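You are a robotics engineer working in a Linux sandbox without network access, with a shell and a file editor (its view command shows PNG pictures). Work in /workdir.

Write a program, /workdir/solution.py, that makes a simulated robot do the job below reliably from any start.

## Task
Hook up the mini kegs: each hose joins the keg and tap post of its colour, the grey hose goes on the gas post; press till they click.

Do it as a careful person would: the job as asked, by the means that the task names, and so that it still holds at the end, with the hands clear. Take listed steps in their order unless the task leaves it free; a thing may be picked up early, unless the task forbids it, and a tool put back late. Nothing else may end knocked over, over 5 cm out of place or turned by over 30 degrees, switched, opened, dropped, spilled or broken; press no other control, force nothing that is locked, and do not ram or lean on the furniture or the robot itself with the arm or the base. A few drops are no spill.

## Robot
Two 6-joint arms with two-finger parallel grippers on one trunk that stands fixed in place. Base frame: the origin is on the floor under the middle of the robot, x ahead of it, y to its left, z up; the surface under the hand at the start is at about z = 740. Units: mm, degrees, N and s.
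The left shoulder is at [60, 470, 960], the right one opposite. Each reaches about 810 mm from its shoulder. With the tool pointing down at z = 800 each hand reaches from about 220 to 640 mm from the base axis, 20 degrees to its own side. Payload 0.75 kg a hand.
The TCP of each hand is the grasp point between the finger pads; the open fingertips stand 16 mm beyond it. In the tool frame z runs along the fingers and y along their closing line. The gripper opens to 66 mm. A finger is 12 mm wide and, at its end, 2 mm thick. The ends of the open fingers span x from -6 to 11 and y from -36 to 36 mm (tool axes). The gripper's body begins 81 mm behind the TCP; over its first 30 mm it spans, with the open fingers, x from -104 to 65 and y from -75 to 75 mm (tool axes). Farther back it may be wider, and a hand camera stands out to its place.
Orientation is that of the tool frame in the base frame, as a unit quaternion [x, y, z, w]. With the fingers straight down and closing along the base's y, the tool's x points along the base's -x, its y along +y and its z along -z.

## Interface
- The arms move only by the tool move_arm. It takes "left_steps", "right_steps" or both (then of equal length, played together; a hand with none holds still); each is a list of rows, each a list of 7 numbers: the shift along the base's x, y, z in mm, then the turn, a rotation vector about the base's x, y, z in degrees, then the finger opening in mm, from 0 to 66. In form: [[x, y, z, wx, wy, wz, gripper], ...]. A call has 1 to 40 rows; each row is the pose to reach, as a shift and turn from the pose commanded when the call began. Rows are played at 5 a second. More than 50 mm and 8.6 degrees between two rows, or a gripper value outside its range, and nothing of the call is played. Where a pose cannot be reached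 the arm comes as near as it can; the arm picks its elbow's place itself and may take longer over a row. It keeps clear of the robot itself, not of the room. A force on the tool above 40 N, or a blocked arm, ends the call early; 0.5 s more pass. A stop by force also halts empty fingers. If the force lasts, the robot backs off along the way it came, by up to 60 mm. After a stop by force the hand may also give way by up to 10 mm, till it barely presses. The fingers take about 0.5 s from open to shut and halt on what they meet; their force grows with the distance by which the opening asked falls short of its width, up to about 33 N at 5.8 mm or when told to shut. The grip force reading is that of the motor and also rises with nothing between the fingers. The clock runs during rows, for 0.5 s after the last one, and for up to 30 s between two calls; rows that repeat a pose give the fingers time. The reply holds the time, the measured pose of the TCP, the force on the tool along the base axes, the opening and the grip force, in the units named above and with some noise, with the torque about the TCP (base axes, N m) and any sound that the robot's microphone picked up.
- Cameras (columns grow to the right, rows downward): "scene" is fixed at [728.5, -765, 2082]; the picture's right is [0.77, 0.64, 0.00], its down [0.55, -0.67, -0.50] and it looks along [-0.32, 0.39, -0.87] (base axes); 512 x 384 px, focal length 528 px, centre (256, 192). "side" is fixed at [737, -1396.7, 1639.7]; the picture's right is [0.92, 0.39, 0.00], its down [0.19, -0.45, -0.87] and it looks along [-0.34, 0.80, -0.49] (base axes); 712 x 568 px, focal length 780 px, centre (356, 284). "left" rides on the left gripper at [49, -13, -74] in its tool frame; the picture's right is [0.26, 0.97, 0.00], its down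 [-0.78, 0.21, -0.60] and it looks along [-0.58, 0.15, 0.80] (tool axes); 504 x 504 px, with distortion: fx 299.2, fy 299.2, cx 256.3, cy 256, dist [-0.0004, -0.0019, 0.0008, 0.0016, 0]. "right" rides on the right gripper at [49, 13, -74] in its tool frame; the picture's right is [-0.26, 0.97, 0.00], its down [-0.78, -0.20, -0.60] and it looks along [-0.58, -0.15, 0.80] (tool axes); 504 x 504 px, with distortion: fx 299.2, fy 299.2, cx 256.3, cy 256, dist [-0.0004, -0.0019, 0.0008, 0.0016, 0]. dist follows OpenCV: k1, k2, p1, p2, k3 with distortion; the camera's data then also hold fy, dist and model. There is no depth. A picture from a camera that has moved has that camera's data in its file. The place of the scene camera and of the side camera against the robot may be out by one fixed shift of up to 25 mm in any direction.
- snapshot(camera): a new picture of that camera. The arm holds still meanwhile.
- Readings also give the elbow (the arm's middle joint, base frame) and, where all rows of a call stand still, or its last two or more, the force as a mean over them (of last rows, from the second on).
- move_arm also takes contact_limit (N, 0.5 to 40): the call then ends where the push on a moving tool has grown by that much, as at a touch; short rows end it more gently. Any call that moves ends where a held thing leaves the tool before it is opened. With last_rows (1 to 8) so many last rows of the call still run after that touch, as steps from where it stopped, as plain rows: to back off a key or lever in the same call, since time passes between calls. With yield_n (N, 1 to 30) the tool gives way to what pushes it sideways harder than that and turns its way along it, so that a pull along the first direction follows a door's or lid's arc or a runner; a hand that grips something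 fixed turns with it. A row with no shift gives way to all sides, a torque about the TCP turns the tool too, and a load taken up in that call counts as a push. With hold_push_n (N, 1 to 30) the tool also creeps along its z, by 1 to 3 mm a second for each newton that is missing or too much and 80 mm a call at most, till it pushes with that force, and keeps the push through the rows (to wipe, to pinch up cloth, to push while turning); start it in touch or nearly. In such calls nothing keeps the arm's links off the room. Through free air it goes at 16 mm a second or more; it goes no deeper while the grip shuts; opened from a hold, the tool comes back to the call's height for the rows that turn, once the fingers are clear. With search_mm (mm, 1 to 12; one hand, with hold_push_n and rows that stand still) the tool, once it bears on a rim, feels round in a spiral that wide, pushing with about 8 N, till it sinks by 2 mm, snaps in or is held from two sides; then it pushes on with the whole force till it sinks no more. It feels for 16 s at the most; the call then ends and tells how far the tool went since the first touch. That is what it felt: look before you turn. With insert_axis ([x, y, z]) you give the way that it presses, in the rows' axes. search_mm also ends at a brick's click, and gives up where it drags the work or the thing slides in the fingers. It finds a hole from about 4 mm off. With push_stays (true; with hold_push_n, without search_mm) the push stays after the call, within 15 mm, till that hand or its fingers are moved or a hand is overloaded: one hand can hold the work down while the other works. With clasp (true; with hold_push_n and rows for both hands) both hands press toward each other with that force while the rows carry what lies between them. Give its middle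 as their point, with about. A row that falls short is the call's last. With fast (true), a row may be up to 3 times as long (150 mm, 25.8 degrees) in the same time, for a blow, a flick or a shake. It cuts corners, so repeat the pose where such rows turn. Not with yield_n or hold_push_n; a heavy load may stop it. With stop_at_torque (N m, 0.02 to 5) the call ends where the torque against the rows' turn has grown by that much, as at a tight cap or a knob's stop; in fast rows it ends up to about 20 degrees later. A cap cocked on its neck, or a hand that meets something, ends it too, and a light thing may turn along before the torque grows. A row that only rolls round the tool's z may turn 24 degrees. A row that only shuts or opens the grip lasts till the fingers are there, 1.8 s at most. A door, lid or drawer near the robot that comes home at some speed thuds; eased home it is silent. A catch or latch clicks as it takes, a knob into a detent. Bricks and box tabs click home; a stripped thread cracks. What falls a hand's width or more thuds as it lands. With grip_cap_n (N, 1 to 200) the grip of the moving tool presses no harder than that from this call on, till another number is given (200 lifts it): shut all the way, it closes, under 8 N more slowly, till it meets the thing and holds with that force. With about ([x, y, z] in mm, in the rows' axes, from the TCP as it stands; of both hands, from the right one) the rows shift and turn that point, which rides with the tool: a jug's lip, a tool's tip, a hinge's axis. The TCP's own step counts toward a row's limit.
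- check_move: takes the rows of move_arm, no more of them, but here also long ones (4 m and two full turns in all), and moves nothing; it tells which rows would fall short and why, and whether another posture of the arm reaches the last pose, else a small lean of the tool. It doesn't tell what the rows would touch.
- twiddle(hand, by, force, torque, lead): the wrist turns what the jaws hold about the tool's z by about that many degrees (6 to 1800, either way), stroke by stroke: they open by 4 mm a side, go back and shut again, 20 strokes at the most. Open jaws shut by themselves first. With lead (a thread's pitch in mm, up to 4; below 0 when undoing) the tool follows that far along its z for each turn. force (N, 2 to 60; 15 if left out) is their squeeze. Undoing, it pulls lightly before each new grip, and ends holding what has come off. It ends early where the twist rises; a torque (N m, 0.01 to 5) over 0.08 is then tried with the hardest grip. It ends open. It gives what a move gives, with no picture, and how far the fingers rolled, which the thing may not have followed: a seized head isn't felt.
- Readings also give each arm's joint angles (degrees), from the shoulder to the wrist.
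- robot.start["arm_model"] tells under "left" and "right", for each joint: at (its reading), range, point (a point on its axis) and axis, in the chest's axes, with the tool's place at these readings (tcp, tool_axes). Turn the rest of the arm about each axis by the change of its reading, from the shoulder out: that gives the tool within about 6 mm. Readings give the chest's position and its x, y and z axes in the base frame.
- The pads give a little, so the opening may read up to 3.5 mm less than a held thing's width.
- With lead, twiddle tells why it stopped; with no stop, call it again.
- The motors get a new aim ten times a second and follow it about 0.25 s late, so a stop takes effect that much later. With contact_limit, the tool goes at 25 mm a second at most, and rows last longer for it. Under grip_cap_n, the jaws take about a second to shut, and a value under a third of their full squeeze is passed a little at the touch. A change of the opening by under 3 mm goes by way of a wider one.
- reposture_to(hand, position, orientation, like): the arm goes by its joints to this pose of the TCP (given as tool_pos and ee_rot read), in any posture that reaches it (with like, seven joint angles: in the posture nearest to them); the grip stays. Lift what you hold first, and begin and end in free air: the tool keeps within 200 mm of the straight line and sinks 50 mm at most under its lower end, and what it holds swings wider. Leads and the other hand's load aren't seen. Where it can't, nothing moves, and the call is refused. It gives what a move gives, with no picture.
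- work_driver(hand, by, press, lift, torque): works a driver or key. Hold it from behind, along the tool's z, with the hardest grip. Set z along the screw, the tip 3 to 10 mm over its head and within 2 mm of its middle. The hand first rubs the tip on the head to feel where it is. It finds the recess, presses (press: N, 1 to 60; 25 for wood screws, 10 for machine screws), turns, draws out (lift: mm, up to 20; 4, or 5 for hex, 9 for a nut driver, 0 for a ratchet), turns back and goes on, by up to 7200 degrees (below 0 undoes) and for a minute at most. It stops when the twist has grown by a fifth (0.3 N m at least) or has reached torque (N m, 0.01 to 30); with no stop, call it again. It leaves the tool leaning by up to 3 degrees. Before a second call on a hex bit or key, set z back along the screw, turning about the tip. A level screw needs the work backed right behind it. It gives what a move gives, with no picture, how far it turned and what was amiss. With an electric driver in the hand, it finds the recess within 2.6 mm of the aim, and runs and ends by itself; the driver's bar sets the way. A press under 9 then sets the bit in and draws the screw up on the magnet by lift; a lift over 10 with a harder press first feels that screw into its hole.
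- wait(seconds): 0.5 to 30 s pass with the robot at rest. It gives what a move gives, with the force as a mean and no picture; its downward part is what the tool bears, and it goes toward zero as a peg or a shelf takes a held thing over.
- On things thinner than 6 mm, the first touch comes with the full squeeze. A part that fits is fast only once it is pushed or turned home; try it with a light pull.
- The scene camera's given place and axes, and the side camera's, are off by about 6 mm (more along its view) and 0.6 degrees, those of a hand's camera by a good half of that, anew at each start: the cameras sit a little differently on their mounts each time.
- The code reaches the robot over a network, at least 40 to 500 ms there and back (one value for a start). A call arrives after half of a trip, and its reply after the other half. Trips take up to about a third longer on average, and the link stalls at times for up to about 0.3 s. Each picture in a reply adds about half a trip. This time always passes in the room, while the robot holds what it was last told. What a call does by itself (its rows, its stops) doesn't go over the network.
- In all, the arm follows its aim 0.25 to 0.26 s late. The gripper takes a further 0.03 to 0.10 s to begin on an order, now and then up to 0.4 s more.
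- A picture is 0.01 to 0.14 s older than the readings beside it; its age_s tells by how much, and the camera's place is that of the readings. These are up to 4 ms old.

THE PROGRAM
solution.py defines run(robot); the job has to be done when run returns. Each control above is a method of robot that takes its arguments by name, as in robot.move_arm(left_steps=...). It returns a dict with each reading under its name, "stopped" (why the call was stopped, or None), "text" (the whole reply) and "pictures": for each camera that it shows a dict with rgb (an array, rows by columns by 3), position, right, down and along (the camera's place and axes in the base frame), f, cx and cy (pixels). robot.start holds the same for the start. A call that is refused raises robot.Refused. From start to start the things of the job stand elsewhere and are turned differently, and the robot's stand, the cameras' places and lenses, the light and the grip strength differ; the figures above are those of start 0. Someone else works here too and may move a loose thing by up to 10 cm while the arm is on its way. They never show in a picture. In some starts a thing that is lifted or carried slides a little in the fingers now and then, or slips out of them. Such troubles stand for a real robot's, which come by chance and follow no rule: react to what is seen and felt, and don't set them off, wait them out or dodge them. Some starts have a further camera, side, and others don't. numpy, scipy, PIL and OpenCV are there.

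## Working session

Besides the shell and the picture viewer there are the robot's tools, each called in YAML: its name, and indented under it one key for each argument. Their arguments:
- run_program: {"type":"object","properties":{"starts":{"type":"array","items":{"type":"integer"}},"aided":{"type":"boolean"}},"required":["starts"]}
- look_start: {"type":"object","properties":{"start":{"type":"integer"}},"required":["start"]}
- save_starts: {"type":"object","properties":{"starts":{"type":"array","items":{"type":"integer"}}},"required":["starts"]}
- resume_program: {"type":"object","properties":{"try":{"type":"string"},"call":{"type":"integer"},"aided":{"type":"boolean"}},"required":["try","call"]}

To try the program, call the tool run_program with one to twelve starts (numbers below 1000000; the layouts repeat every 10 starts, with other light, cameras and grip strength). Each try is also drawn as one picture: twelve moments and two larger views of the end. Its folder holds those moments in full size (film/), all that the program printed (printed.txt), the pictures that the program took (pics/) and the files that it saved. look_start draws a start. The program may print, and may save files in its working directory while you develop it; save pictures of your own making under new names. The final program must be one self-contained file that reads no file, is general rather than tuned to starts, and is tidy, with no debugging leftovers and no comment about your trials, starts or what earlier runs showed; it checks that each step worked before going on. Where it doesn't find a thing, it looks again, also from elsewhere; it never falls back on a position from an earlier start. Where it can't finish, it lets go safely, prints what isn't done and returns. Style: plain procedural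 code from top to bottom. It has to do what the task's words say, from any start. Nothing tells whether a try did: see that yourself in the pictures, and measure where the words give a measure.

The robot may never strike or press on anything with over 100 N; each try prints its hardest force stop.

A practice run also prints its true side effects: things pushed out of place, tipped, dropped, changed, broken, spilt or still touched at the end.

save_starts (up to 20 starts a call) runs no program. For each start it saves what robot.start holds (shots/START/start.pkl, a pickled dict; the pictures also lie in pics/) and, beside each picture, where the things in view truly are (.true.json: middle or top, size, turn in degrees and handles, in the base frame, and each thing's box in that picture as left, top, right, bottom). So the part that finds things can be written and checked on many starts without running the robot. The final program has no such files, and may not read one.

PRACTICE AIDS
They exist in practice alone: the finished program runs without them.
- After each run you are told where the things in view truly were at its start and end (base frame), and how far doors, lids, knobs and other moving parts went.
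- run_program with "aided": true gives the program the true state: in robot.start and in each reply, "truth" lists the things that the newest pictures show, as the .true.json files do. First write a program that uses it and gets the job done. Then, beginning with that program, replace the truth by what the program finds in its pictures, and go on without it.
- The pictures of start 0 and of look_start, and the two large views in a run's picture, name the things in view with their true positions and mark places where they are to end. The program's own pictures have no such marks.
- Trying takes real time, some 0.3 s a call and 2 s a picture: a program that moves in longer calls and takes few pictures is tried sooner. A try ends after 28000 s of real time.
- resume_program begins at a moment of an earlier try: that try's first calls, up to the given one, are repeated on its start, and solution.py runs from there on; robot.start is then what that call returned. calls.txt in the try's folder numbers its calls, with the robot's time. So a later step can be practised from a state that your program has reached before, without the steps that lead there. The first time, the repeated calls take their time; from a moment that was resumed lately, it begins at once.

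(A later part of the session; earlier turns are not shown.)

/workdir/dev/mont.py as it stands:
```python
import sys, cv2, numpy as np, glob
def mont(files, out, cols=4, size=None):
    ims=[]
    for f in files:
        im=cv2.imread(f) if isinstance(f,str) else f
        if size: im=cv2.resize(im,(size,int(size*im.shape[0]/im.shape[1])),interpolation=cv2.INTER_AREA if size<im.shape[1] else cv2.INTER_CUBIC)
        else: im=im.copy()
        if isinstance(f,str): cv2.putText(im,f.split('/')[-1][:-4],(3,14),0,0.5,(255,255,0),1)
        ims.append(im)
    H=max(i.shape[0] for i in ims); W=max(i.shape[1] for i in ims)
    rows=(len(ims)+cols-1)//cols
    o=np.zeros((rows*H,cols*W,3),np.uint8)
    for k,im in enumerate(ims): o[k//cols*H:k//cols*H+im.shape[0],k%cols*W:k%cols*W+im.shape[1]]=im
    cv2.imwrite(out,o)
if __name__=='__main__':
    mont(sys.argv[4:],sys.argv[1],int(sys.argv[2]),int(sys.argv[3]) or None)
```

```bash
cd /workdir && cat src/p2_calib.py src/p3_find.py
```

```text
# ---------------------------------------------------------------- pictures and calibration

# Survey poses of the left hand (x, y, z, azimuth, lean); the right hand's are their mirror image.
SURVEY = [(330, 20, 1000, 0, 0), (320, 130, 950, -25, -10), (300, 280, 950, 5, -15), (330, 430, 990, 20, -10),
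          (430, 440, 1000, -75, 0), (450, 320, 1015, -5, 35), (400, 250, 1000, 65, 10), (460, 270, 1015, -50, 25),
          (450, 190, 1015, 20, 8), (440, 100, 1015, -35, 15)]


def look(robot, arm):
    """An undistorted picture from a hand's camera, with the read tool pose at which it was taken."""
    picture = robot.snapshot(camera=arm['hand'])['pictures'][arm['hand']]
    lens = np.array([[picture['f'], 0, picture['cx']], [0, picture.get('fy', picture['f']), picture['cy']], [0, 0, 1]])
    rgb = cv2.undistort(np.ascontiguousarray(picture['rgb']), lens, np.array(picture.get('dist', [0.0] * 5)))
    axes = picture_axes(picture) @ arm['mount'][1].T
    view = dict(hand=arm['hand'], rgb=rgb, focal=np.diag(lens)[:2], centre=lens[:2, 2], joints=arm['joints'],
                read=(picture['position'] - axes @ arm['mount'][0], axes), opening=arm['opening'])
    place_view(arm, view)
    return view


def camera_pose(arm, view, error):
    """True tool pose and true camera pose of a view, for given joint offsets and mount errors."""
    place, axes = corrected(arm, view['read'], view['joints'], error)
    return (place, axes), (place + axes @ (arm['mount'][0] + error[9:]), axes @ turn(error[6:9]) @ arm['mount'][1])


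def place_view(arm, view):
    view['tool'], view['camera'] = camera_pose(arm, view, arm['error'])


def project(view, points, camera=None):
    """Pixels of points; what is behind the camera lands far outside the picture."""
    place, axes = camera or view['camera']
    local = (points - place) @ axes
    return np.where(local[..., 2:] > 5, local[..., :2] / np.maximum(local[..., 2:], 5), -9) * view['focal'] + view['centre']


def rays(view, pixels, camera=None):
    flat = (pixels - view['centre']) / view['focal']
    return np.concatenate([flat, np.ones_like(flat[..., :1])], -1) @ (camera or view['camera'])[1].T


def on_level(view, pixels, height, camera=None):
    """Where the lines of sight through pixels meet a level plane."""
    place, along = (camera or view['camera'])[0], rays(view, pixels, camera)
    return place + along * (height - place[2]) / np.minimum(along[..., 2:], -1e-3)


def sample(image, pixels):
    """Interpolated values of an image at an array of pixels; zero outside."""
    flat = pixels.reshape(-1, 2).astype(np.float32)
    padded = np.concatenate([flat, np.zeros((-len(flat) % 1024, 2), np.float32)]).reshape(-1, 1024, 2)
    values = cv2.remap(image, padded, None, cv2.INTER_LINEAR)
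    return values.reshape(-1, *image.shape[2:])[:len(flat)].reshape(*pixels.shape[:-1], *image.shape[2:])


def level_grid(x_range, y_range, height, step):
    x, y = np.meshgrid(np.arange(*x_range, step), np.arange(*y_range, step), indexing='ij')
    return np.stack([x, y, np.full(x.shape, height)], -1).astype(np.float32)


def grain_features(view):
    """Features of the table's grain, found in the picture as it would look from straight above."""
    y = view['camera'][0][1]
    pixels = project(view, level_grid((220, 720), (y - 330, y + 330), TABLE, 1.0)).astype(np.float32)
    top = np.log(cv2.GaussianBlur(sample(view['rgb'], pixels), (0, 0), 0.8).astype(np.float32) + 4)
    light, tint = top.mean(2), top[..., :2] - top[..., 1:]
    lit = light > np.percentile(light, 95) - 0.8
    mask = lit & (np.linalg.norm(tint - np.median(tint[lit], axis=0), axis=2) < 0.22)
    mask = cv2.erode(cv2.morphologyEx(mask.astype(np.uint8), cv2.MORPH_CLOSE, np.ones((3, 3))), np.ones((9, 9)))
    smooth = cv2.GaussianBlur(light * mask, (0, 0), 7) / (cv2.GaussianBlur(mask.astype(np.float32), (0, 0), 7) + 1e-4)
    grain = np.clip(128 + 1500 * cv2.GaussianBlur((light - smooth) * mask, (0, 0), 0.7), 0, 255).astype(np.uint8)
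    keys, codes = cv2.SIFT_create(1500, contrastThreshold=0.02).detectAndCompute(grain, cv2.erode(mask, np.ones((7, 7))))
    if len(keys) < 20:
        return None
    found = sample(pixels, np.array([key.pt for key in keys])).astype(float)
    return found, on_level(view, found, TABLE)[:, :2], codes


def match_grain(first, second):
    """Pixels in two views that show the same spots of the table."""
    if first is None or second is None:
        return None
    gaps = 2 * 512.0 ** 2 - 2 * first[2] @ second[2].T
    gaps[np.abs(first[1][:, None, 1] - second[1][None, :, 1]) > 130] = 1e9
    best = np.argpartition(gaps, 1, axis=1)[:, :2]
    near = np.take_along_axis(gaps, best, 1)
    a = np.flatnonzero((near[:, 0] < 0.64 * near[:, 1]) & (near[:, 0] <= gaps.min(0)[best[:, 0]]))
    b = best[a, 0]
    if len(a) < 12:
        return None
    plane, agree = cv2.findHomography(first[1][a], second[1][b], cv2.RANSAC, 1.5)
    if plane is None or agree.sum() < 12:
        return None
    keep = np.flatnonzero(agree)
    stretch = np.linalg.lstsq(np.c_[first[1][a[keep]], np.ones(len(keep))], second[1][b[keep]], rcond=None)[0][:2]
    if np.abs(stretch - np.eye(2)).max() > 0.45:
        return None
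    keep = keep[::1 + len(keep) // 50]
    return first[0][a[keep]], second[0][b[keep]]


def robust_fit(residuals, guess, spread, scales, begin=None, step=1e-2):
    """Gauss-Newton fit of values that lie within about `spread` of `guess`, with outliers beyond `scales` muted."""
    values = (guess if begin is None else begin).copy()
    for scale in scales:
        base = residuals(values)
        slope = np.array([residuals(values + step * e) - base for e in np.eye(len(values))]).T / step
        weighted = slope.T / (1 + (base / scale) ** 2)
        values -= np.linalg.solve(weighted @ slope + np.diag(spread ** -2.0),
                                  weighted @ base + (values - guess) / spread ** 2)
    return values


def finger_corners(side, opening, length):
    """Corners of a finger's end in the tool frame: [tip, back][far inner, near inner, near outer, far outer]."""
    corners = np.array([[(-1.7 - 0.349 * back, 0.1 + 0.094 * back, 16 - back), (8.2 + 0.199 * back, 0.1 + 0.094 * back, 16 - back),
                         (8.2 + 0.199 * back, 1.85 + 0.444 * back, 16 - back), (-1.7 - 0.349 * back, 1.85 + 0.444 * back, 16 - back)]
                        for back in (0, length)])
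    return (corners + [0, opening / 2, 0]) * [1, side, 1]


def finger_lines(arm, view, error):
    """The six straight edges of the fingers' outline in the picture: a point, the run and the normal of each."""
    corners = np.array([finger_corners(side, view['opening'], 30) for side in (-1, 1)])
    ends = project(view, corners[:, [[0, 1], [0, 0], [0, 1]], [[2, 2], [0, 1], [0, 0]]].reshape(6, 2, 3),
                   (arm['mount'][0] + error[9:], turn(error[6:9]) @ arm['mount'][1]))
    run = ends[:, 1:] - ends[:, :1]
    return ends[:, :1], run, unit(run[..., ::-1] * [1, -1])


def fit_mount(arm, views):
    """Errors of the camera's mount, from the dark fingers that stand at the same place in all views."""
    picture = np.percentile([view['rgb'].max(2) for view in views], 70, axis=0).astype(np.float32)
    error, spread = np.zeros(12), np.array([1] * 6 + [0.4] * 3 + [5] * 3)
    for reach in (30, 20, 8, 4):
        first, run, normal = finger_lines(arm, views[0], error)
        points, steps = first + run * np.linspace(0.3, 0.8, 8)[:, None], np.arange(-reach, reach + 0.1, 0.5)
        profile = sample(picture, points[:, :, None] + normal[:, :, None] * steps[:, None])
        slope = np.abs(profile[..., 4:] - profile[..., :-4])
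        weight = np.maximum(slope - 0.6 * slope.max(-1, keepdims=True), 1e-6)
        edges = points + normal * (weight @ steps[2:-2] / weight.sum(-1))[..., None]

        def residuals(trial):
            first, _, normal = finger_lines(arm, views[0], trial)
            return 3 * np.sum((edges - first) * normal, -1).ravel()

        error = robust_fit(residuals, np.zeros(12), spread, [3 * reach, reach, reach / 2], error)
    return error if np.median(np.abs(residuals(error))) < 1.5 else None


def calibrate(arms, views):
    """Fit both arms' joint offsets and camera mounts so that all views agree on the table's grain."""
    features = [grain_features(view) for view in views]
    pairs = [(a, b, match_grain(features[a], features[b])) for a in range(len(views)) for b in range(a)]
    pairs = [pair for pair in pairs if pair[2] is not None]
    if any(sum(views[a]['hand'] == views[b]['hand'] == hand for a, b, _ in pairs) < 8 for hand in HANDS):
        return False

    def residuals(values):
        errors = dict(zip(HANDS, values.reshape(2, 12)))
        cameras = [camera_pose(arms[view['hand']], view, errors[view['hand']])[1] for view in views]
        return np.concatenate([project(views[b], on_level(views[a], seen[0], TABLE, cameras[a]), cameras[b]) - seen[1]
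                               for a, b, seen in pairs]).ravel()

    mounts = [fit_mount(arms[hand], [view for view in views if view['hand'] == hand]) for hand in HANDS]
    if any(mount is None for mount in mounts):
        return False
    spread = np.tile([0.7, 0.5, 0.5, 3, 3, 3, 0.02, 0.02, 0.02, 0.05, 0.05, 0.05], 2)
    values = robust_fit(residuals, np.concatenate(mounts), spread, [100, 40, 15, 6, 3, 1.5, 1, 1])
    for hand, error in zip(HANDS, values.reshape(2, 12)):
        arms[hand]['error'] = error
    for view in views:
        place_view(arms[view['hand']], view)
    return np.median(np.abs(residuals(values))) < 1.0


def mirrored(arm, x, y, z, azimuth, lean):
    side = np.sign(arm['shoulder'][1])
    return np.array([x, side * y, z], float), leaning(side * azimuth, lean)


def survey(robot, arms):
    """Pictures of the whole table by both hands, which keep out of step so as to stay apart."""
    views = []
    for k in range(len(SURVEY)):
        spots = dict(left=SURVEY[k], right=SURVEY[(k + 4) % len(SURVEY)])
        play(robot, arms, {hand: by_joints(arm, [joints_for(arm, mirrored(arm, *spots[hand]))]) for hand, arm in arms.items()})
        views += [look(robot, arm) for arm in arms.values()]
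    return views


# ---------------------------------------------------------------- finding posts and plugs

COLOURS = ('red', 'yellow', 'blue', 'grey')
# Parts as (foot, top, radius) along the axis: a plug from its mouth, a post from the top of its ring.
COLLAR, BODY, CAP = (0.0, 13.0, 14.2), (13.0, 42.5, 11.5), (42.5, 45.0, 9.0)
RING, NIPPLE = (-4.0, 0.0, 13.0), (0.0, 20.0, 6.6)
BARB_HEIGHT = 32.0
PAD = np.array([3.0, 0.0, 10.0])  # where the fingers bear best, in the tool frame


def colour_maps(view):
    """How well each pixel fits each of the COLOURS, and whether it is clear of the fingers."""
    if 'maps' not in view:
        rgb = cv2.GaussianBlur(view['rgb'].astype(np.float32), (0, 0), 0.6)
        hue, saturation, value = cv2.split(cv2.cvtColor(rgb / 255, cv2.COLOR_RGB2HSV))
        lit = ramp(value, 0.1, 0.2)
        red = ramp(np.abs(wrap(hue - 355)), 24, 14) * ramp(saturation, 0.2, 0.38) * lit
        blue = ramp(np.abs(hue - 219), 26, 15) * ramp(saturation, 0.15, 0.32) * lit
        yellow = ramp(saturation + 0.012 * np.minimum(hue - 36, 12), 0.62, 0.74) * ramp(hue, 31, 36) * ramp(hue, 75, 65) * lit
        grey = ramp(saturation, 0.3, 0.16) * ramp(value, 0.26, 0.38) * (1 - blue) * (1 - red)
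        clear = np.ones(hue.shape, np.uint8)
        for side in (-1, 1):
            corners = project(view, finger_corners(side, view['opening'], 70).reshape(8, 3) @ view['tool'][1].T + view['tool'][0])
            cv2.fillConvexPoly(clear, cv2.convexHull(corners.astype(np.int32)), 0)
        clear = cv2.erode(clear, np.ones((7, 7)), borderValue=0)
        view['maps'] = np.array([red, yellow, blue, grey], np.float32) * clear
        view['clear'] = clear.astype(np.float32)
    return view['maps'], view['clear']


def annulus(inner, outer, step):
    reach = np.arange(-int(outer / step) - 1, int(outer / step) + 2) * step
    radius = np.hypot(*np.meshgrid(reach, reach))
    shape = ramp(outer - radius, -step / 2, step / 2) * ramp(radius - inner, -step / 2, step / 2)
    return (shape / shape.sum()).astype(np.float32)


def level_colours(views, grid):
    """Mean colour fit at the points of a level grid, over the views that look down on them."""
    total, weights = 0.0, 0.15
    for view in views:
        maps, clear = colour_maps(view)
        pixels, sight = project(view, grid), view['camera'][0] - grid
        distance = np.linalg.norm(sight, axis=-1)
        weight = (ramp(sight[..., 2] / distance, 0.35, 0.8) * np.minimum(1, 280 / distance) ** 2).astype(np.float32)
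        total = total + sample(cv2.merge(list(maps)), pixels) * weight[..., None]
        weights = weights + sample(clear, pixels) * weight
    return total / weights[..., None]


def round_spots(layers, inner, outer, step):
    """How much each place looks like a filled ring of these radii with nothing of its colour around it."""
    return (cv2.filter2D(layers, -1, annulus(inner, outer, step))
            - cv2.filter2D(layers, -1, annulus(outer + 2.5, outer + 7, step)))


def across(axis):
    x, y, z = axis
    first = unit(np.array([y, -x, 0] if abs(z) < 0.7 else [0, z, -y]))
    return first, np.array([[0, -z, y], [z, 0, -x], [-y, x, 0]]) @ first


def rims(place, axis, part, margin=0.0):
    """Points on both end circles of a cylindrical part."""
    first, second = across(axis)
    angles = np.linspace(0, 2 * np.pi, 60, endpoint=False)[:, None]
    circle = (part[2] + margin) * (np.cos(angles) * first + np.sin(angles) * second)
    return np.concatenate([place + axis * part[0] + circle, place + axis * part[1] + circle])


def outline_edges(view, colour, place, axis, part, hiders, reach):
    """Outward normals of a coloured part's outline, and how far along each the picture has its edge."""
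    angles = np.linspace(0, 2 * np.pi, 48, endpoint=False)
    normals = np.stack([np.cos(angles), np.sin(angles)], 1)
    corners = project(view, rims(place, axis, part))
    points = corners[np.argmax(normals @ corners.T, 1)]
    steps = np.arange(-reach - 3, reach + 3.1, 0.5)
    lines = points[:, None] + normals[:, None] * steps[:, None]
    maps, clear = colour_maps(view)
    usable = sample(clear, lines)[:, [len(steps) // 2 - 6, len(steps) // 2 + 6]].min(1) > 0.99
    for hider in hiders:
        hull = cv2.convexHull(project(view, hider).astype(np.float32))
        usable &= np.array([cv2.pointPolygonTest(hull, tuple(map(float, p)), False) < 0 for p in points])
    sideways = normals[:, None, ::-1] * [1, -1]
    profile = sum(sample(view['rgb'], lines + k * sideways).astype(float) for k in (-1, 0, 1)) / 3
    fit = sample(maps[COLOURS.index(colour)], lines)
    slope = np.linalg.norm(profile[:, 8:-4] - profile[:, 4:-8], axis=2)
    drop = np.maximum(fit[:, 1:-11], fit[:, 3:-9]) * (1.15 - np.minimum(fit[:, 11:-1], fit[:, 9:-3]))
    peak = np.zeros(slope.shape, bool)
    peak[:, 1:-1] = (slope[:, 1:-1] >= slope[:, :-2]) & (slope[:, 1:-1] > slope[:, 2:])
    merit = peak * np.minimum(slope, 45) * drop * np.exp(-0.5 * (steps[6:-6] / reach) ** 2)
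    best, row = np.clip(np.argmax(merit, 1), 1, slope.shape[1] - 2), np.arange(len(points))
    before, at, after = slope[row, best - 1], slope[row, best], slope[row, best + 1]
    offset = steps[6:-6][best] + 0.25 * (before - after) / np.minimum(before - 2 * at + after, -1e-6)
    found = usable & (merit[row, best] > 5)
    return normals[found], (np.sum(normals * points, 1) + offset)[found], usable.sum()


def fit_outlines(views, colour, place, axis, parts, hiders, spread, reach=4.0):
    """Move and tip a round thing till the outlines of its coloured parts lie on the pictures' edges.

    `spread` says how far it may be off (three shifts, two tilts), `hiders(view, place, axis, part)` gives the
    solids that may cover a part. Returns its place, its axis and the share of the visible outline that fits.
    """
    first, second = across(axis)
    values, edges = np.zeros(5), []

    def moved(trial):
        tipped = unit(axis + np.radians(trial[3]) * first + np.radians(trial[4]) * second)
        return place + trial[:3] + 22 * (axis - tipped), tipped

    def residuals(trial):
        corners = {part: rims(*moved(trial), part) for part in parts}
        return np.concatenate([np.zeros(1)] + [(np.max(normals @ project(view, corners[part]).T, 1) - seen) / max(1, zoom / 2)
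                                               for view, part, zoom, normals, seen, _ in edges])

    for width in (reach, reach / 2, 0.8, 0.5):
        now, edges = moved(values), []
        for view in views:
            zoom = view['focal'][0] / np.linalg.norm(now[0] - view['camera'][0])
            edges += [(view, part, zoom, *outline_edges(view, colour, *now, part, hiders(view, *now, part), round(1.5 + width * zoom)))
                      for part in parts]
        values = robust_fit(residuals, np.zeros(5), np.array(spread) / 3, [2 + 2 * width, 1 + width, 0.5 + width / 2], values)
    visible = sum(edge[-1] for edge in edges)
    return *moved(values), (np.sum(np.abs(residuals(values)) < 1.5) - 1) / max(visible, 20)


def seeing(views, point, farthest=420.0):
    """The views that show a point clear of the fingers, from near enough."""
    return [view for view in views if np.linalg.norm(view['camera'][0] - point) < farthest
            and sample(colour_maps(view)[1], project(view, point[None]))[0] > 0.9]


def fit_post(views, colour, place, spread=(6, 6, 6), reach=4.0, covers=()):
    place, _, quality = fit_outlines(seeing(views, place), colour, place, UP, [RING],
                                     lambda view, p, a, part: [rims(p, a, NIPPLE, 1.0), *covers], (*spread, 1e-3, 1e-3), reach)
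    return place, quality


def find_posts(views):
    """The top middle of each post's ring, by (kind, colour); the kegs' posts are the high ones."""
    heights = np.arange(TABLE + 58, TABLE + 200, 4.0)
    grids = np.array([level_grid((440, 660), (-560, 560), height, 2.5) for height in heights])
    spots = np.array([round_spots(level_colours(views, grid), 6, 13, 2.5) for grid in grids])
    high = grids[..., 2] > TABLE + 130
    posts = {}
    for index, colour in enumerate(COLOURS):
        zones = dict(keg=high, tap=~high)
        if colour == 'grey':
            taps = np.array([place for (kind, _), place in posts.items() if kind == 'tap'])
            if len(taps) < 2:
                break
            offsets, row = grids - taps.mean(0), np.linalg.svd(taps - taps.mean(0))[2][0]
            zones = dict(tap=(np.linalg.norm(np.cross(offsets, row), axis=-1) < 8) & (np.abs(offsets @ row) < 180))
        for kind, zone in zones.items():
            best = np.unravel_index(np.argmax(spots[..., index] * zone), zone.shape)
            place, quality = fit_post(views, colour, grids[best].astype(float))
            if spots[best][index] > 0.12 and quality > 0.3:
                posts[kind, colour] = place
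    return posts
```

```bash
cd /workdir && cat src/p4_plugs.py dev/trace.py dev/lib.py dev/brief.sh dev/ed.py
```

```text
def part_pattern(part):
    """Where a coloured part of a plug, and the rim around it, show when seen from 0, 10 ... 180 degrees off its axis."""
    u, v = np.meshgrid(*[np.linspace(-1.6, 1.6, 65) * part[2]] * 2, indexing='ij')
    middle, patterns = (part[0] + part[1]) / 2, []
    for angle in np.radians(np.arange(0, 181, 10)):
        label = np.zeros(u.shape)
        for foot, top, radius in (COLLAR, BODY, CAP)[::1 if angle < np.pi / 2 else -1]:
            bulge = np.sqrt(np.maximum(radius ** 2 - v ** 2, 0)) * abs(np.cos(angle))
            label[(np.abs(v) < radius) & (u > (foot - middle) * np.sin(angle) - bulge)
                  & (u < (top - middle) * np.sin(angle) + bulge)] = radius
        own = (label == part[2]).astype(np.float32)
        rim = cv2.dilate(own, cv2.getStructuringElement(cv2.MORPH_ELLIPSE, (17, 17))) * np.isin(label, (0, BODY[2]))
        patterns.append([cv2.resize(layer, (13, 13), interpolation=cv2.INTER_AREA).ravel() for layer in (own, rim)])
    return np.stack([u[2::5, 2::5].ravel(), v[2::5, 2::5].ravel()], 1).astype(np.float32), np.array(patterns)


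PATTERNS = {part: part_pattern(part) for part in (COLLAR, CAP)}


def plug_scores(views, colour, places, axes):
    """How well plugs of a colour at these places and with these axes explain the pictures, up to 1."""
    total, weights = 0.0, 0.0
    for part, (spots, patterns) in PATTERNS.items():
        middles = places + axes * (part[0] + part[1]) / 2
        for view in views:
            sight = view['camera'][0] - middles
            distance = np.linalg.norm(sight, axis=1, keepdims=True)
            sideways = unit(np.cross(sight, axes) + 1e-6)
            steps = np.stack([np.cross(sideways, sight / distance), sideways], 1)
            centre = project(view, middles)[:, None].astype(np.float32)
            pixels = centre + spots @ (project(view, middles[:, None] + steps).astype(np.float32) - centre)
            maps, clear = colour_maps(view)
            angle = np.degrees(np.arccos(np.clip(np.sum(sight / distance * axes, 1), -1, 1)))
            pattern = patterns[np.rint(angle / 10).astype(int)]
            fit = np.einsum('nkp,np->nk', pattern, sample(maps[COLOURS.index(colour)], pixels))
            seen = np.einsum('nkp,np->nk', pattern, sample(clear, pixels))
            weight = np.sqrt(seen[:, 0]) * part[2] * np.minimum(1.5, 280 / distance[:, 0])
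            total = total + weight * (fit[:, 0] / (seen[:, 0] + 0.5) - fit[:, 1] / (seen[:, 1] + 0.5))
            weights = weights + weight
    return total / (weights + 15)


def hunt(score, places, axes, shift, tip):
    """The best of these plug poses, improved by random steps that begin with the size of `shift` and `tip`."""
    dice = np.random.default_rng(0)
    for size in (1.0, 0.7, 0.45, 0.25):
        best = np.argsort(-score(places, axes))[np.arange(96) % 6]
        steps = dice.normal(size=(2, 96, 3)) * size * (np.arange(96) >= 6)[:, None]
        middles = places[best] + 22 * axes[best] + steps[0] * shift
        axes = unit(axes[best] + steps[1] * np.radians(tip))
        places = middles - 22 * axes
    scores = score(places, axes)
    return places[np.argmax(scores)], axes[np.argmax(scores)], scores.max()


def plug_hiders(view, place, axis, part):
    faces_cap = (view['camera'][0] - place - axis * part[1]) @ axis > 0
    return [rims(place, axis, BODY, 0.7)] if faces_cap == (part is COLLAR) else []


def fit_plug(views, colour, place, axis, spread, reach=3.0):
    return fit_outlines(views, colour, place, axis, [CAP, COLLAR], plug_hiders, spread, reach)


def underside(places, axes):
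    """The height of the lowest point of plugs."""
    lean = np.linalg.norm(axes[..., :2], axis=-1)
    return places[..., 2] + np.minimum(-COLLAR[2] * lean, BODY[1] * axes[..., 2] - BODY[2] * lean)


def find_barb(views, colour, place, axis):
    """The direction of a plug's barb, a bright and streaky stem at which the hose begins, and how sure it is."""
    first, second = across(axis)
    angles = np.radians(np.arange(0, 360, 4.0))[:, None]
    ways = np.cos(angles) * first + np.sin(angles) * second
    stems = place + axis * BARB_HEIGHT + ways[:, None] * np.array([17, 21, 25, 29, 32, 38, 40])[:, None]
    offsets = np.array([-7, -3.6, -2.4, -1.2, 0, 1.2, 2.4, 3.6, 7])[:, None]
    total, weights = 0.0, 0.2
    for view in views:
        sight = view['camera'][0] - stems[:, 0]
        pixels = project(view, stems[:, :, None] + unit(np.cross(sight, ways))[:, None, None] * offsets)
        maps, clear = colour_maps(view)
        light = np.log(sample(view['rgb'], pixels[:, :5]) + 10.0)
        white = light.min(3).mean(1)
        cues = [ramp(white[:, 2:7].max(1) - white[:, [0, 8]].max(1), 0, 0.8),
                ramp(np.abs(np.diff(light.mean((1, 3))[:, 1:8], 2)).mean(1), 0, 0.25),
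                sample(maps[COLOURS.index(colour)], pixels[:, 5:, 3:6]).mean((1, 2)),
                sample(maps[:3].max(0), pixels[:, :5, 3:6]).mean((1, 2))]
        weight = sample(clear, pixels[..., 4, :]).min(1) * np.minimum(2, 280 / np.linalg.norm(sight, axis=1)) ** 2
        total, weights = total + weight * np.array(cues), weights + weight
    bright, streaky, hose, coloured = total / weights
    scores = (bright + 0.05) * (streaky + 0.05) * (hose + 0.5) * (1.1 - coloured)
    scores *= ramp(stems[:, 4, 2], TABLE - 6, TABLE) + 1e-3
    best = np.argmax(scores)
    return unit((np.maximum(scores - 0.6 * scores[best], 0) * (ways @ ways[best] > 0.9)) @ ways), scores[best]


def middle(plug):
    return plug['place'] + 22 * plug['axis']


def gap(plug, other):
    return np.linalg.norm(middle(plug) - middle(other))


def plug_near(views, colour, spot, solids):
    """The plug that fits best near a patch of its colour, which may be its cap or its collar."""
    views = [view for view in seeing(views, spot, 480) if clearance(np.linspace(spot, view['camera'][0], 40), solids) > 0]
    views = sorted(views, key=lambda view: np.linalg.norm(view['camera'][0] - spot))[:4]
    if not views:
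        return None
    axes = np.array([rot_z(azimuth) @ rot_y(tilt) @ UP for tilt in (3, 22, 45, 70, 92) for azimuth in range(0, 360, 20)] * 2)
    places = spot - axes * np.repeat([44, 6.5], len(axes) // 2)[:, None]
    places[:, 2] += np.maximum(TABLE - underside(places, axes), 0 if spot[2] > TABLE + 50 else -100)

    def score(places, axes):
        height = underside(places, axes) - TABLE
        return plug_scores(views, colour, places, axes) - 0.1 * ramp(height, 6, 25) - 0.4 * ramp(height, -2, -15)

    place, axis, likeness = hunt(score, places, axes, 4.0, 10.0)
    if likeness < 0.2:
        return None
    place, axis, quality = fit_plug(views, colour, place, axis, (5, 5, 5, 12, 12))
    barb, sure = find_barb(views, colour, place, axis)
    merit = likeness * quality * (0.7 + 0.3 * ramp(sure, 0.03, 0.2)) * ramp(place[0], 200, 240)
    merit *= 0.6 if len(views) < 2 else 1.0
    return dict(colour=colour, place=place, axis=axis, barb=barb, views=views, merit=merit)


def find_plugs(views, wanted, solids, y_range=(-640, 640)):
    """The loose plugs in some views, at most as many of each colour as `wanted` says."""
    grids = np.array([level_grid((210, 660), y_range, TABLE + height, 2.5) for height in (16, 44)])
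    spots = np.array([round_spots(level_colours(views, grid), -5, 9, 2.5) for grid in grids])
    plugs = []
    for colour, count in wanted.items():
        left, found, tries = spots[..., COLOURS.index(colour)], [], 0
        while left.max() > 0.08 and tries < count + 4 and sum(plug['merit'] > 0.35 for plug in found) < count:
            spot = grids[np.unravel_index(np.argmax(left), left.shape)].astype(float)
            left[np.linalg.norm(grids - spot, axis=-1) < 20] = 0
            if clearance(spot[None], solids) < 4:
                continue
            plug, tries = plug_near(views, colour, spot, solids), tries + 1
            if plug and plug['merit'] > 0.13 and clearance(middle(plug)[None], solids) > 4:
                if all(plug['merit'] > other['merit'] or gap(plug, other) > 30 for other in found):
                    found = [other for other in found if gap(plug, other) > 30] + [plug]
                if plug['merit'] > 0.35:
                    left[np.linalg.norm(grids - middle(plug), axis=-1) < 36] = 0
        plugs += sorted(found, key=lambda plug: -plug['merit'])[:count]
    return plugs


def fit_in_hand(view, held):
    """Where a plug that may have slid or swung sits between the fingers, in the tool frame; None if not seen."""
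    colour_maps(view)
    (place, axes), camera = view['tool'], view['camera']
    views = [dict(view, camera=(axes.T @ (camera[0] - place), axes.T @ camera[1]))]
    trials = [(rot_y(swing), slide) for swing in range(-120, 121, 10) for slide in range(-16, 17, 4)]
    places = np.array([PAD + swing @ (held['place'] + slide * held['axis'] - PAD) for swing, slide in trials])

    def score(places, axes):
        return plug_scores(views, held['colour'], places, axes) + 0.2 * ramp(axes @ held['axis'], 0, 1)

    place, axis, _ = hunt(score, places, np.array([swing @ held['axis'] for swing, _ in trials]),
                          np.array([2.5, 0.7, 2.5]), np.array([5, 2, 5]))
    moved = fit_plug(views, held['colour'], place, axis, (5, 2, 5, 5, 8))
    stayed = fit_plug(views, held['colour'], held['place'], held['axis'], (1.5, 1, 1.5, 1.5, 2), 1.5)
    place, axis, quality = moved if moved[2] > stayed[2] + 0.2 else stayed
    barb = turn(np.degrees(np.cross(held['axis'], axis))) @ held['barb']
    return dict(held, place=place, axis=axis, barb=unit(barb - (barb @ axis) * axis), quality=quality) if quality > 0.4 else None


# ---- development trace
import time as _time, pickle as _pickle
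np.set_printoptions(precision=1, suppress=True, linewidth=220)
_LOG = open('dbg.txt', 'w'); _S = dict(clock=0, pic=0, t0=_time.time(), views=[])
def _log(*a): print('%4.0f' % _S['clock'], *a, file=_LOG, flush=True)
def _pl(p): return '%s%s t%.0f b%.0f m%.2f' % (p['colour'][0:3], np.round(middle(p)).astype(int), angle_between(p['axis'], UP), heading(p['barb']), p.get('merit', 0))
def _hd(h): return None if h is None else 'pad%s lean%.0f roll%.1f q%.2f' % (np.array([np.cross(h['axis'], PAD - h['place'])[1], h['place'][1], (PAD - h['place']) @ h['axis']]), np.degrees(np.arctan2(-h['axis'][0], -h['axis'][2])), np.degrees(h['axis'][1]), h.get('quality', 0))
def _wrap(name, after):
    inner = globals()[name]
    def outer(*a, **k):
        t = _time.process_time(); r = inner(*a, **k); after(r, _time.process_time() - t, *a, **k); return r
    globals()[name] = outer
def _play(r, t, robot, arms, paths, **k):
    _S['clock'] = r['clock']
    if r['stopped'] or r.get('heard', 'snap') != 'snap': _log('    !', list(paths), str(r['stopped'])[:110], r.get('heard'), *[(tool_pose(arms[h])[0], arms[h]['opening']) for h in paths])
    if _S.get('press'):
        a, p = _S['press']; _S['trace'].append('%s%.0f' % (tool_pose(a)[0] - p[0], a['force'][2]))
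_wrap('play', _play)
def _look(r, t, robot, arm):
    _S['views'].append({k: v for k, v in r.items()}); r['n'] = _S['views'][-1]['n'] = _S['pic']; _S['pic'] += 1
    _S['views'][-1]['rgb'] = cv2.imencode('.jpg', r['rgb'], [1, 96])[1]
_wrap('look', _look)
def _ready(r, t, robot):
    _S['work'] = r
    if r:
        for v in _S['views']: place_view(r['arms'][v['hand']], v)
        _log('ready %.0fs' % t, {k[0][0] + k[1][0]: np.round(p).astype(int).tolist() for k, p in r['posts'].items()})
_wrap('get_ready', _ready)
_wrap('take_stock', lambda r, t, work, views, *a: _log(' stock %.1fs' % t, [v['n'] for v in views][-3:], '; '.join(_pl(p) for p in work['plugs'] if p['fresh']), '| old', sum(not p['fresh'] for p in work['plugs'])))
_wrap('choose_job', lambda r, t, work: _log('JOB %.1fs' % t, r and (r['key'], r['arm']['hand'], r['grasp'], 'STAND' * r['stand'], '%.1f' % r['cost'], _pl(r['plug']))) if r is None or r['plug']['fresh'] else None)
_wrap('travel', lambda r, t, work, arm, goal, *a, **k: None if r else _log('  travel FAILED', goal[0], tool_pose(arm)[0]))
_wrap('settle', lambda r, t, work, arm, goal, within, tries: _log('  settle off', goal[0] - tool_pose(arm)[0], within) if r > np.hypot(*within) + .5 else None)
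_wrap('fit_plug', lambda r, t, views, c, place, axis, spread, *a: _log('  refit #%d' % views[0]['n'], r[0] - place, 'q%.2f' % r[2]) if spread[0] == 9 else None)
_wrap('set_grip', lambda r, t, work, arm, o: _log('  grip %.1f' % arm['opening']) if o == 0 else None)
_wrap('take', lambda r, t, *a: r or _log('  take FAILED'))
_wrap('fit_in_hand', lambda r, t, view, held: _log('  hand #%d open%.1f' % (view['n'], view['opening']), _hd(r)))
_wrap('fit_post', lambda r, t, views, c, place, *a: _log('  post', r[0] - place, 'q%.2f' % r[1]) if a else None)
_wrap('put_down', lambda r, t, *a: _log('  put down', _pl(r)))
_wrap('search', lambda r, t, *a: _log('SEARCHED'))
_press = press
def press(work, arm, pose, *a):
    _S['press'], _S['trace'] = (arm, pose), []
    r = _press(work, arm, pose, *a); _S['press'] = None
    _log('  PRESS', r, ' '.join(_S['trace'][-5:-3] if r and len(_S['trace'])<10 else _S['trace']), 'n%d' % len(_S['trace'])); return r
_run = run
def run(robot):
    try: _run(robot)
    finally:
        w = _S.get('work') or {}
        _log('END real %.0fs pics %d seated %d' % (_time.time() - _S['t0'], _S['pic'], len(w.get('seated', []))))
        _pickle.dump((w.get('arms'), w.get('posts'), _S['views']), open('views.pkl', 'wb'))
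import pickle, sys, glob, time
sys.path.insert(0,'/workdir/dev')
for _f in sorted(glob.glob('/workdir/src/p*.py')): exec(compile(open(_f).read(),_f,'exec'))
from mont import mont
np.set_printoptions(precision=1,suppress=True,linewidth=200)
def unpack(views):
    for v in views: v['rgb']=cv2.imdecode(v['rgb'],1)
    return views
def load(n):
    arms,views,truth=pickle.load(open(f'/workdir/cache/survey{n}.pkl','rb'))
    return arms,unpack(views),truth
def true_plugs(truth):
    out=[]
    for t in truth:
        if 'plug' in t['name']:
            b=towards(t['yaw']-90); out.append((t['name'].split()[0],np.array(t['centre'])-4.5*b,t['yaw']-90,t['tilt']))
    return out
def bgr(v): return np.ascontiguousarray(v['rgb'][...,::-1])
def crop(v,p,half=60,size=220):
    px=project(v,p); s=v['focal'][0]/np.linalg.norm(v['camera'][0]-p)*half; k=size/2/s
    M=np.array([[k,0,size/2-px[0]*k],[0,k,size/2-px[1]*k]])
    return cv2.warpAffine(bgr(v),M,(size,size),flags=cv2.INTER_CUBIC),lambda P:(project(v,P)*k+M[:,2])
def draw_plug(im,f,pl,col=(0,255,0)):
    for part in (COLLAR,CAP):
        cv2.polylines(im,[cv2.convexHull((f(rims(pl['place'],pl['axis'],part))*8).astype(np.int32))],True,col,1,cv2.LINE_AA,3)
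    if pl.get('barb') is not None:
        b=pl['place']+32*pl['axis']; cv2.polylines(im,[(f(np.array([b+12*pl['barb'],b+35*pl['barb']]))*8).astype(np.int32)],False,(255,0,255),1,cv2.LINE_AA,3)
def load_run(name):
    arms,posts,V=pickle.load(open(glob.glob(f'/workdir/runs/{name}*/views.pkl')[0],'rb'))
    for v in V: v['rgb']=cv2.imdecode(v['rgb'],1)
    return arms,posts,V
def mark(v,plugs):
    im=bgr(v).copy()
    for p in plugs:
        if project(v,middle(p)).min()>0: draw_plug(im,lambda P:project(v,P),p)
    cv2.putText(im,str(v.get('n','')),(5,20),0,.7,(255,255,0),2)
    return im
#!/bin/bash
# short digest of run logs
for d in /workdir/runs/$1*; do echo "== $(basename $d)"; grep -E "FAILED|!|PRESS False|put down|SEARCH|END|None|STAND|settle off|grip (0|[0-9]|1[0-9]|2[5-9]|3[0-9])\.|n1[0-9]$" $d/dbg.txt | cut -c1-${2:-200}; done
def sub(f,*pairs):
    f='/workdir/'+f; s=open(f).read()
    for a,b in pairs:
        assert a in s,(f,a)
        s=s.replace(a,b)
    open(f,'w').write(s)
def swap(f,first,last,new):
    f='/workdir/'+f; s=open(f).read(); a=s.index(first); b=s.index(last,a+1) if last else len(s)
    open(f,'w').write(s[:a]+new+s[b:])
```

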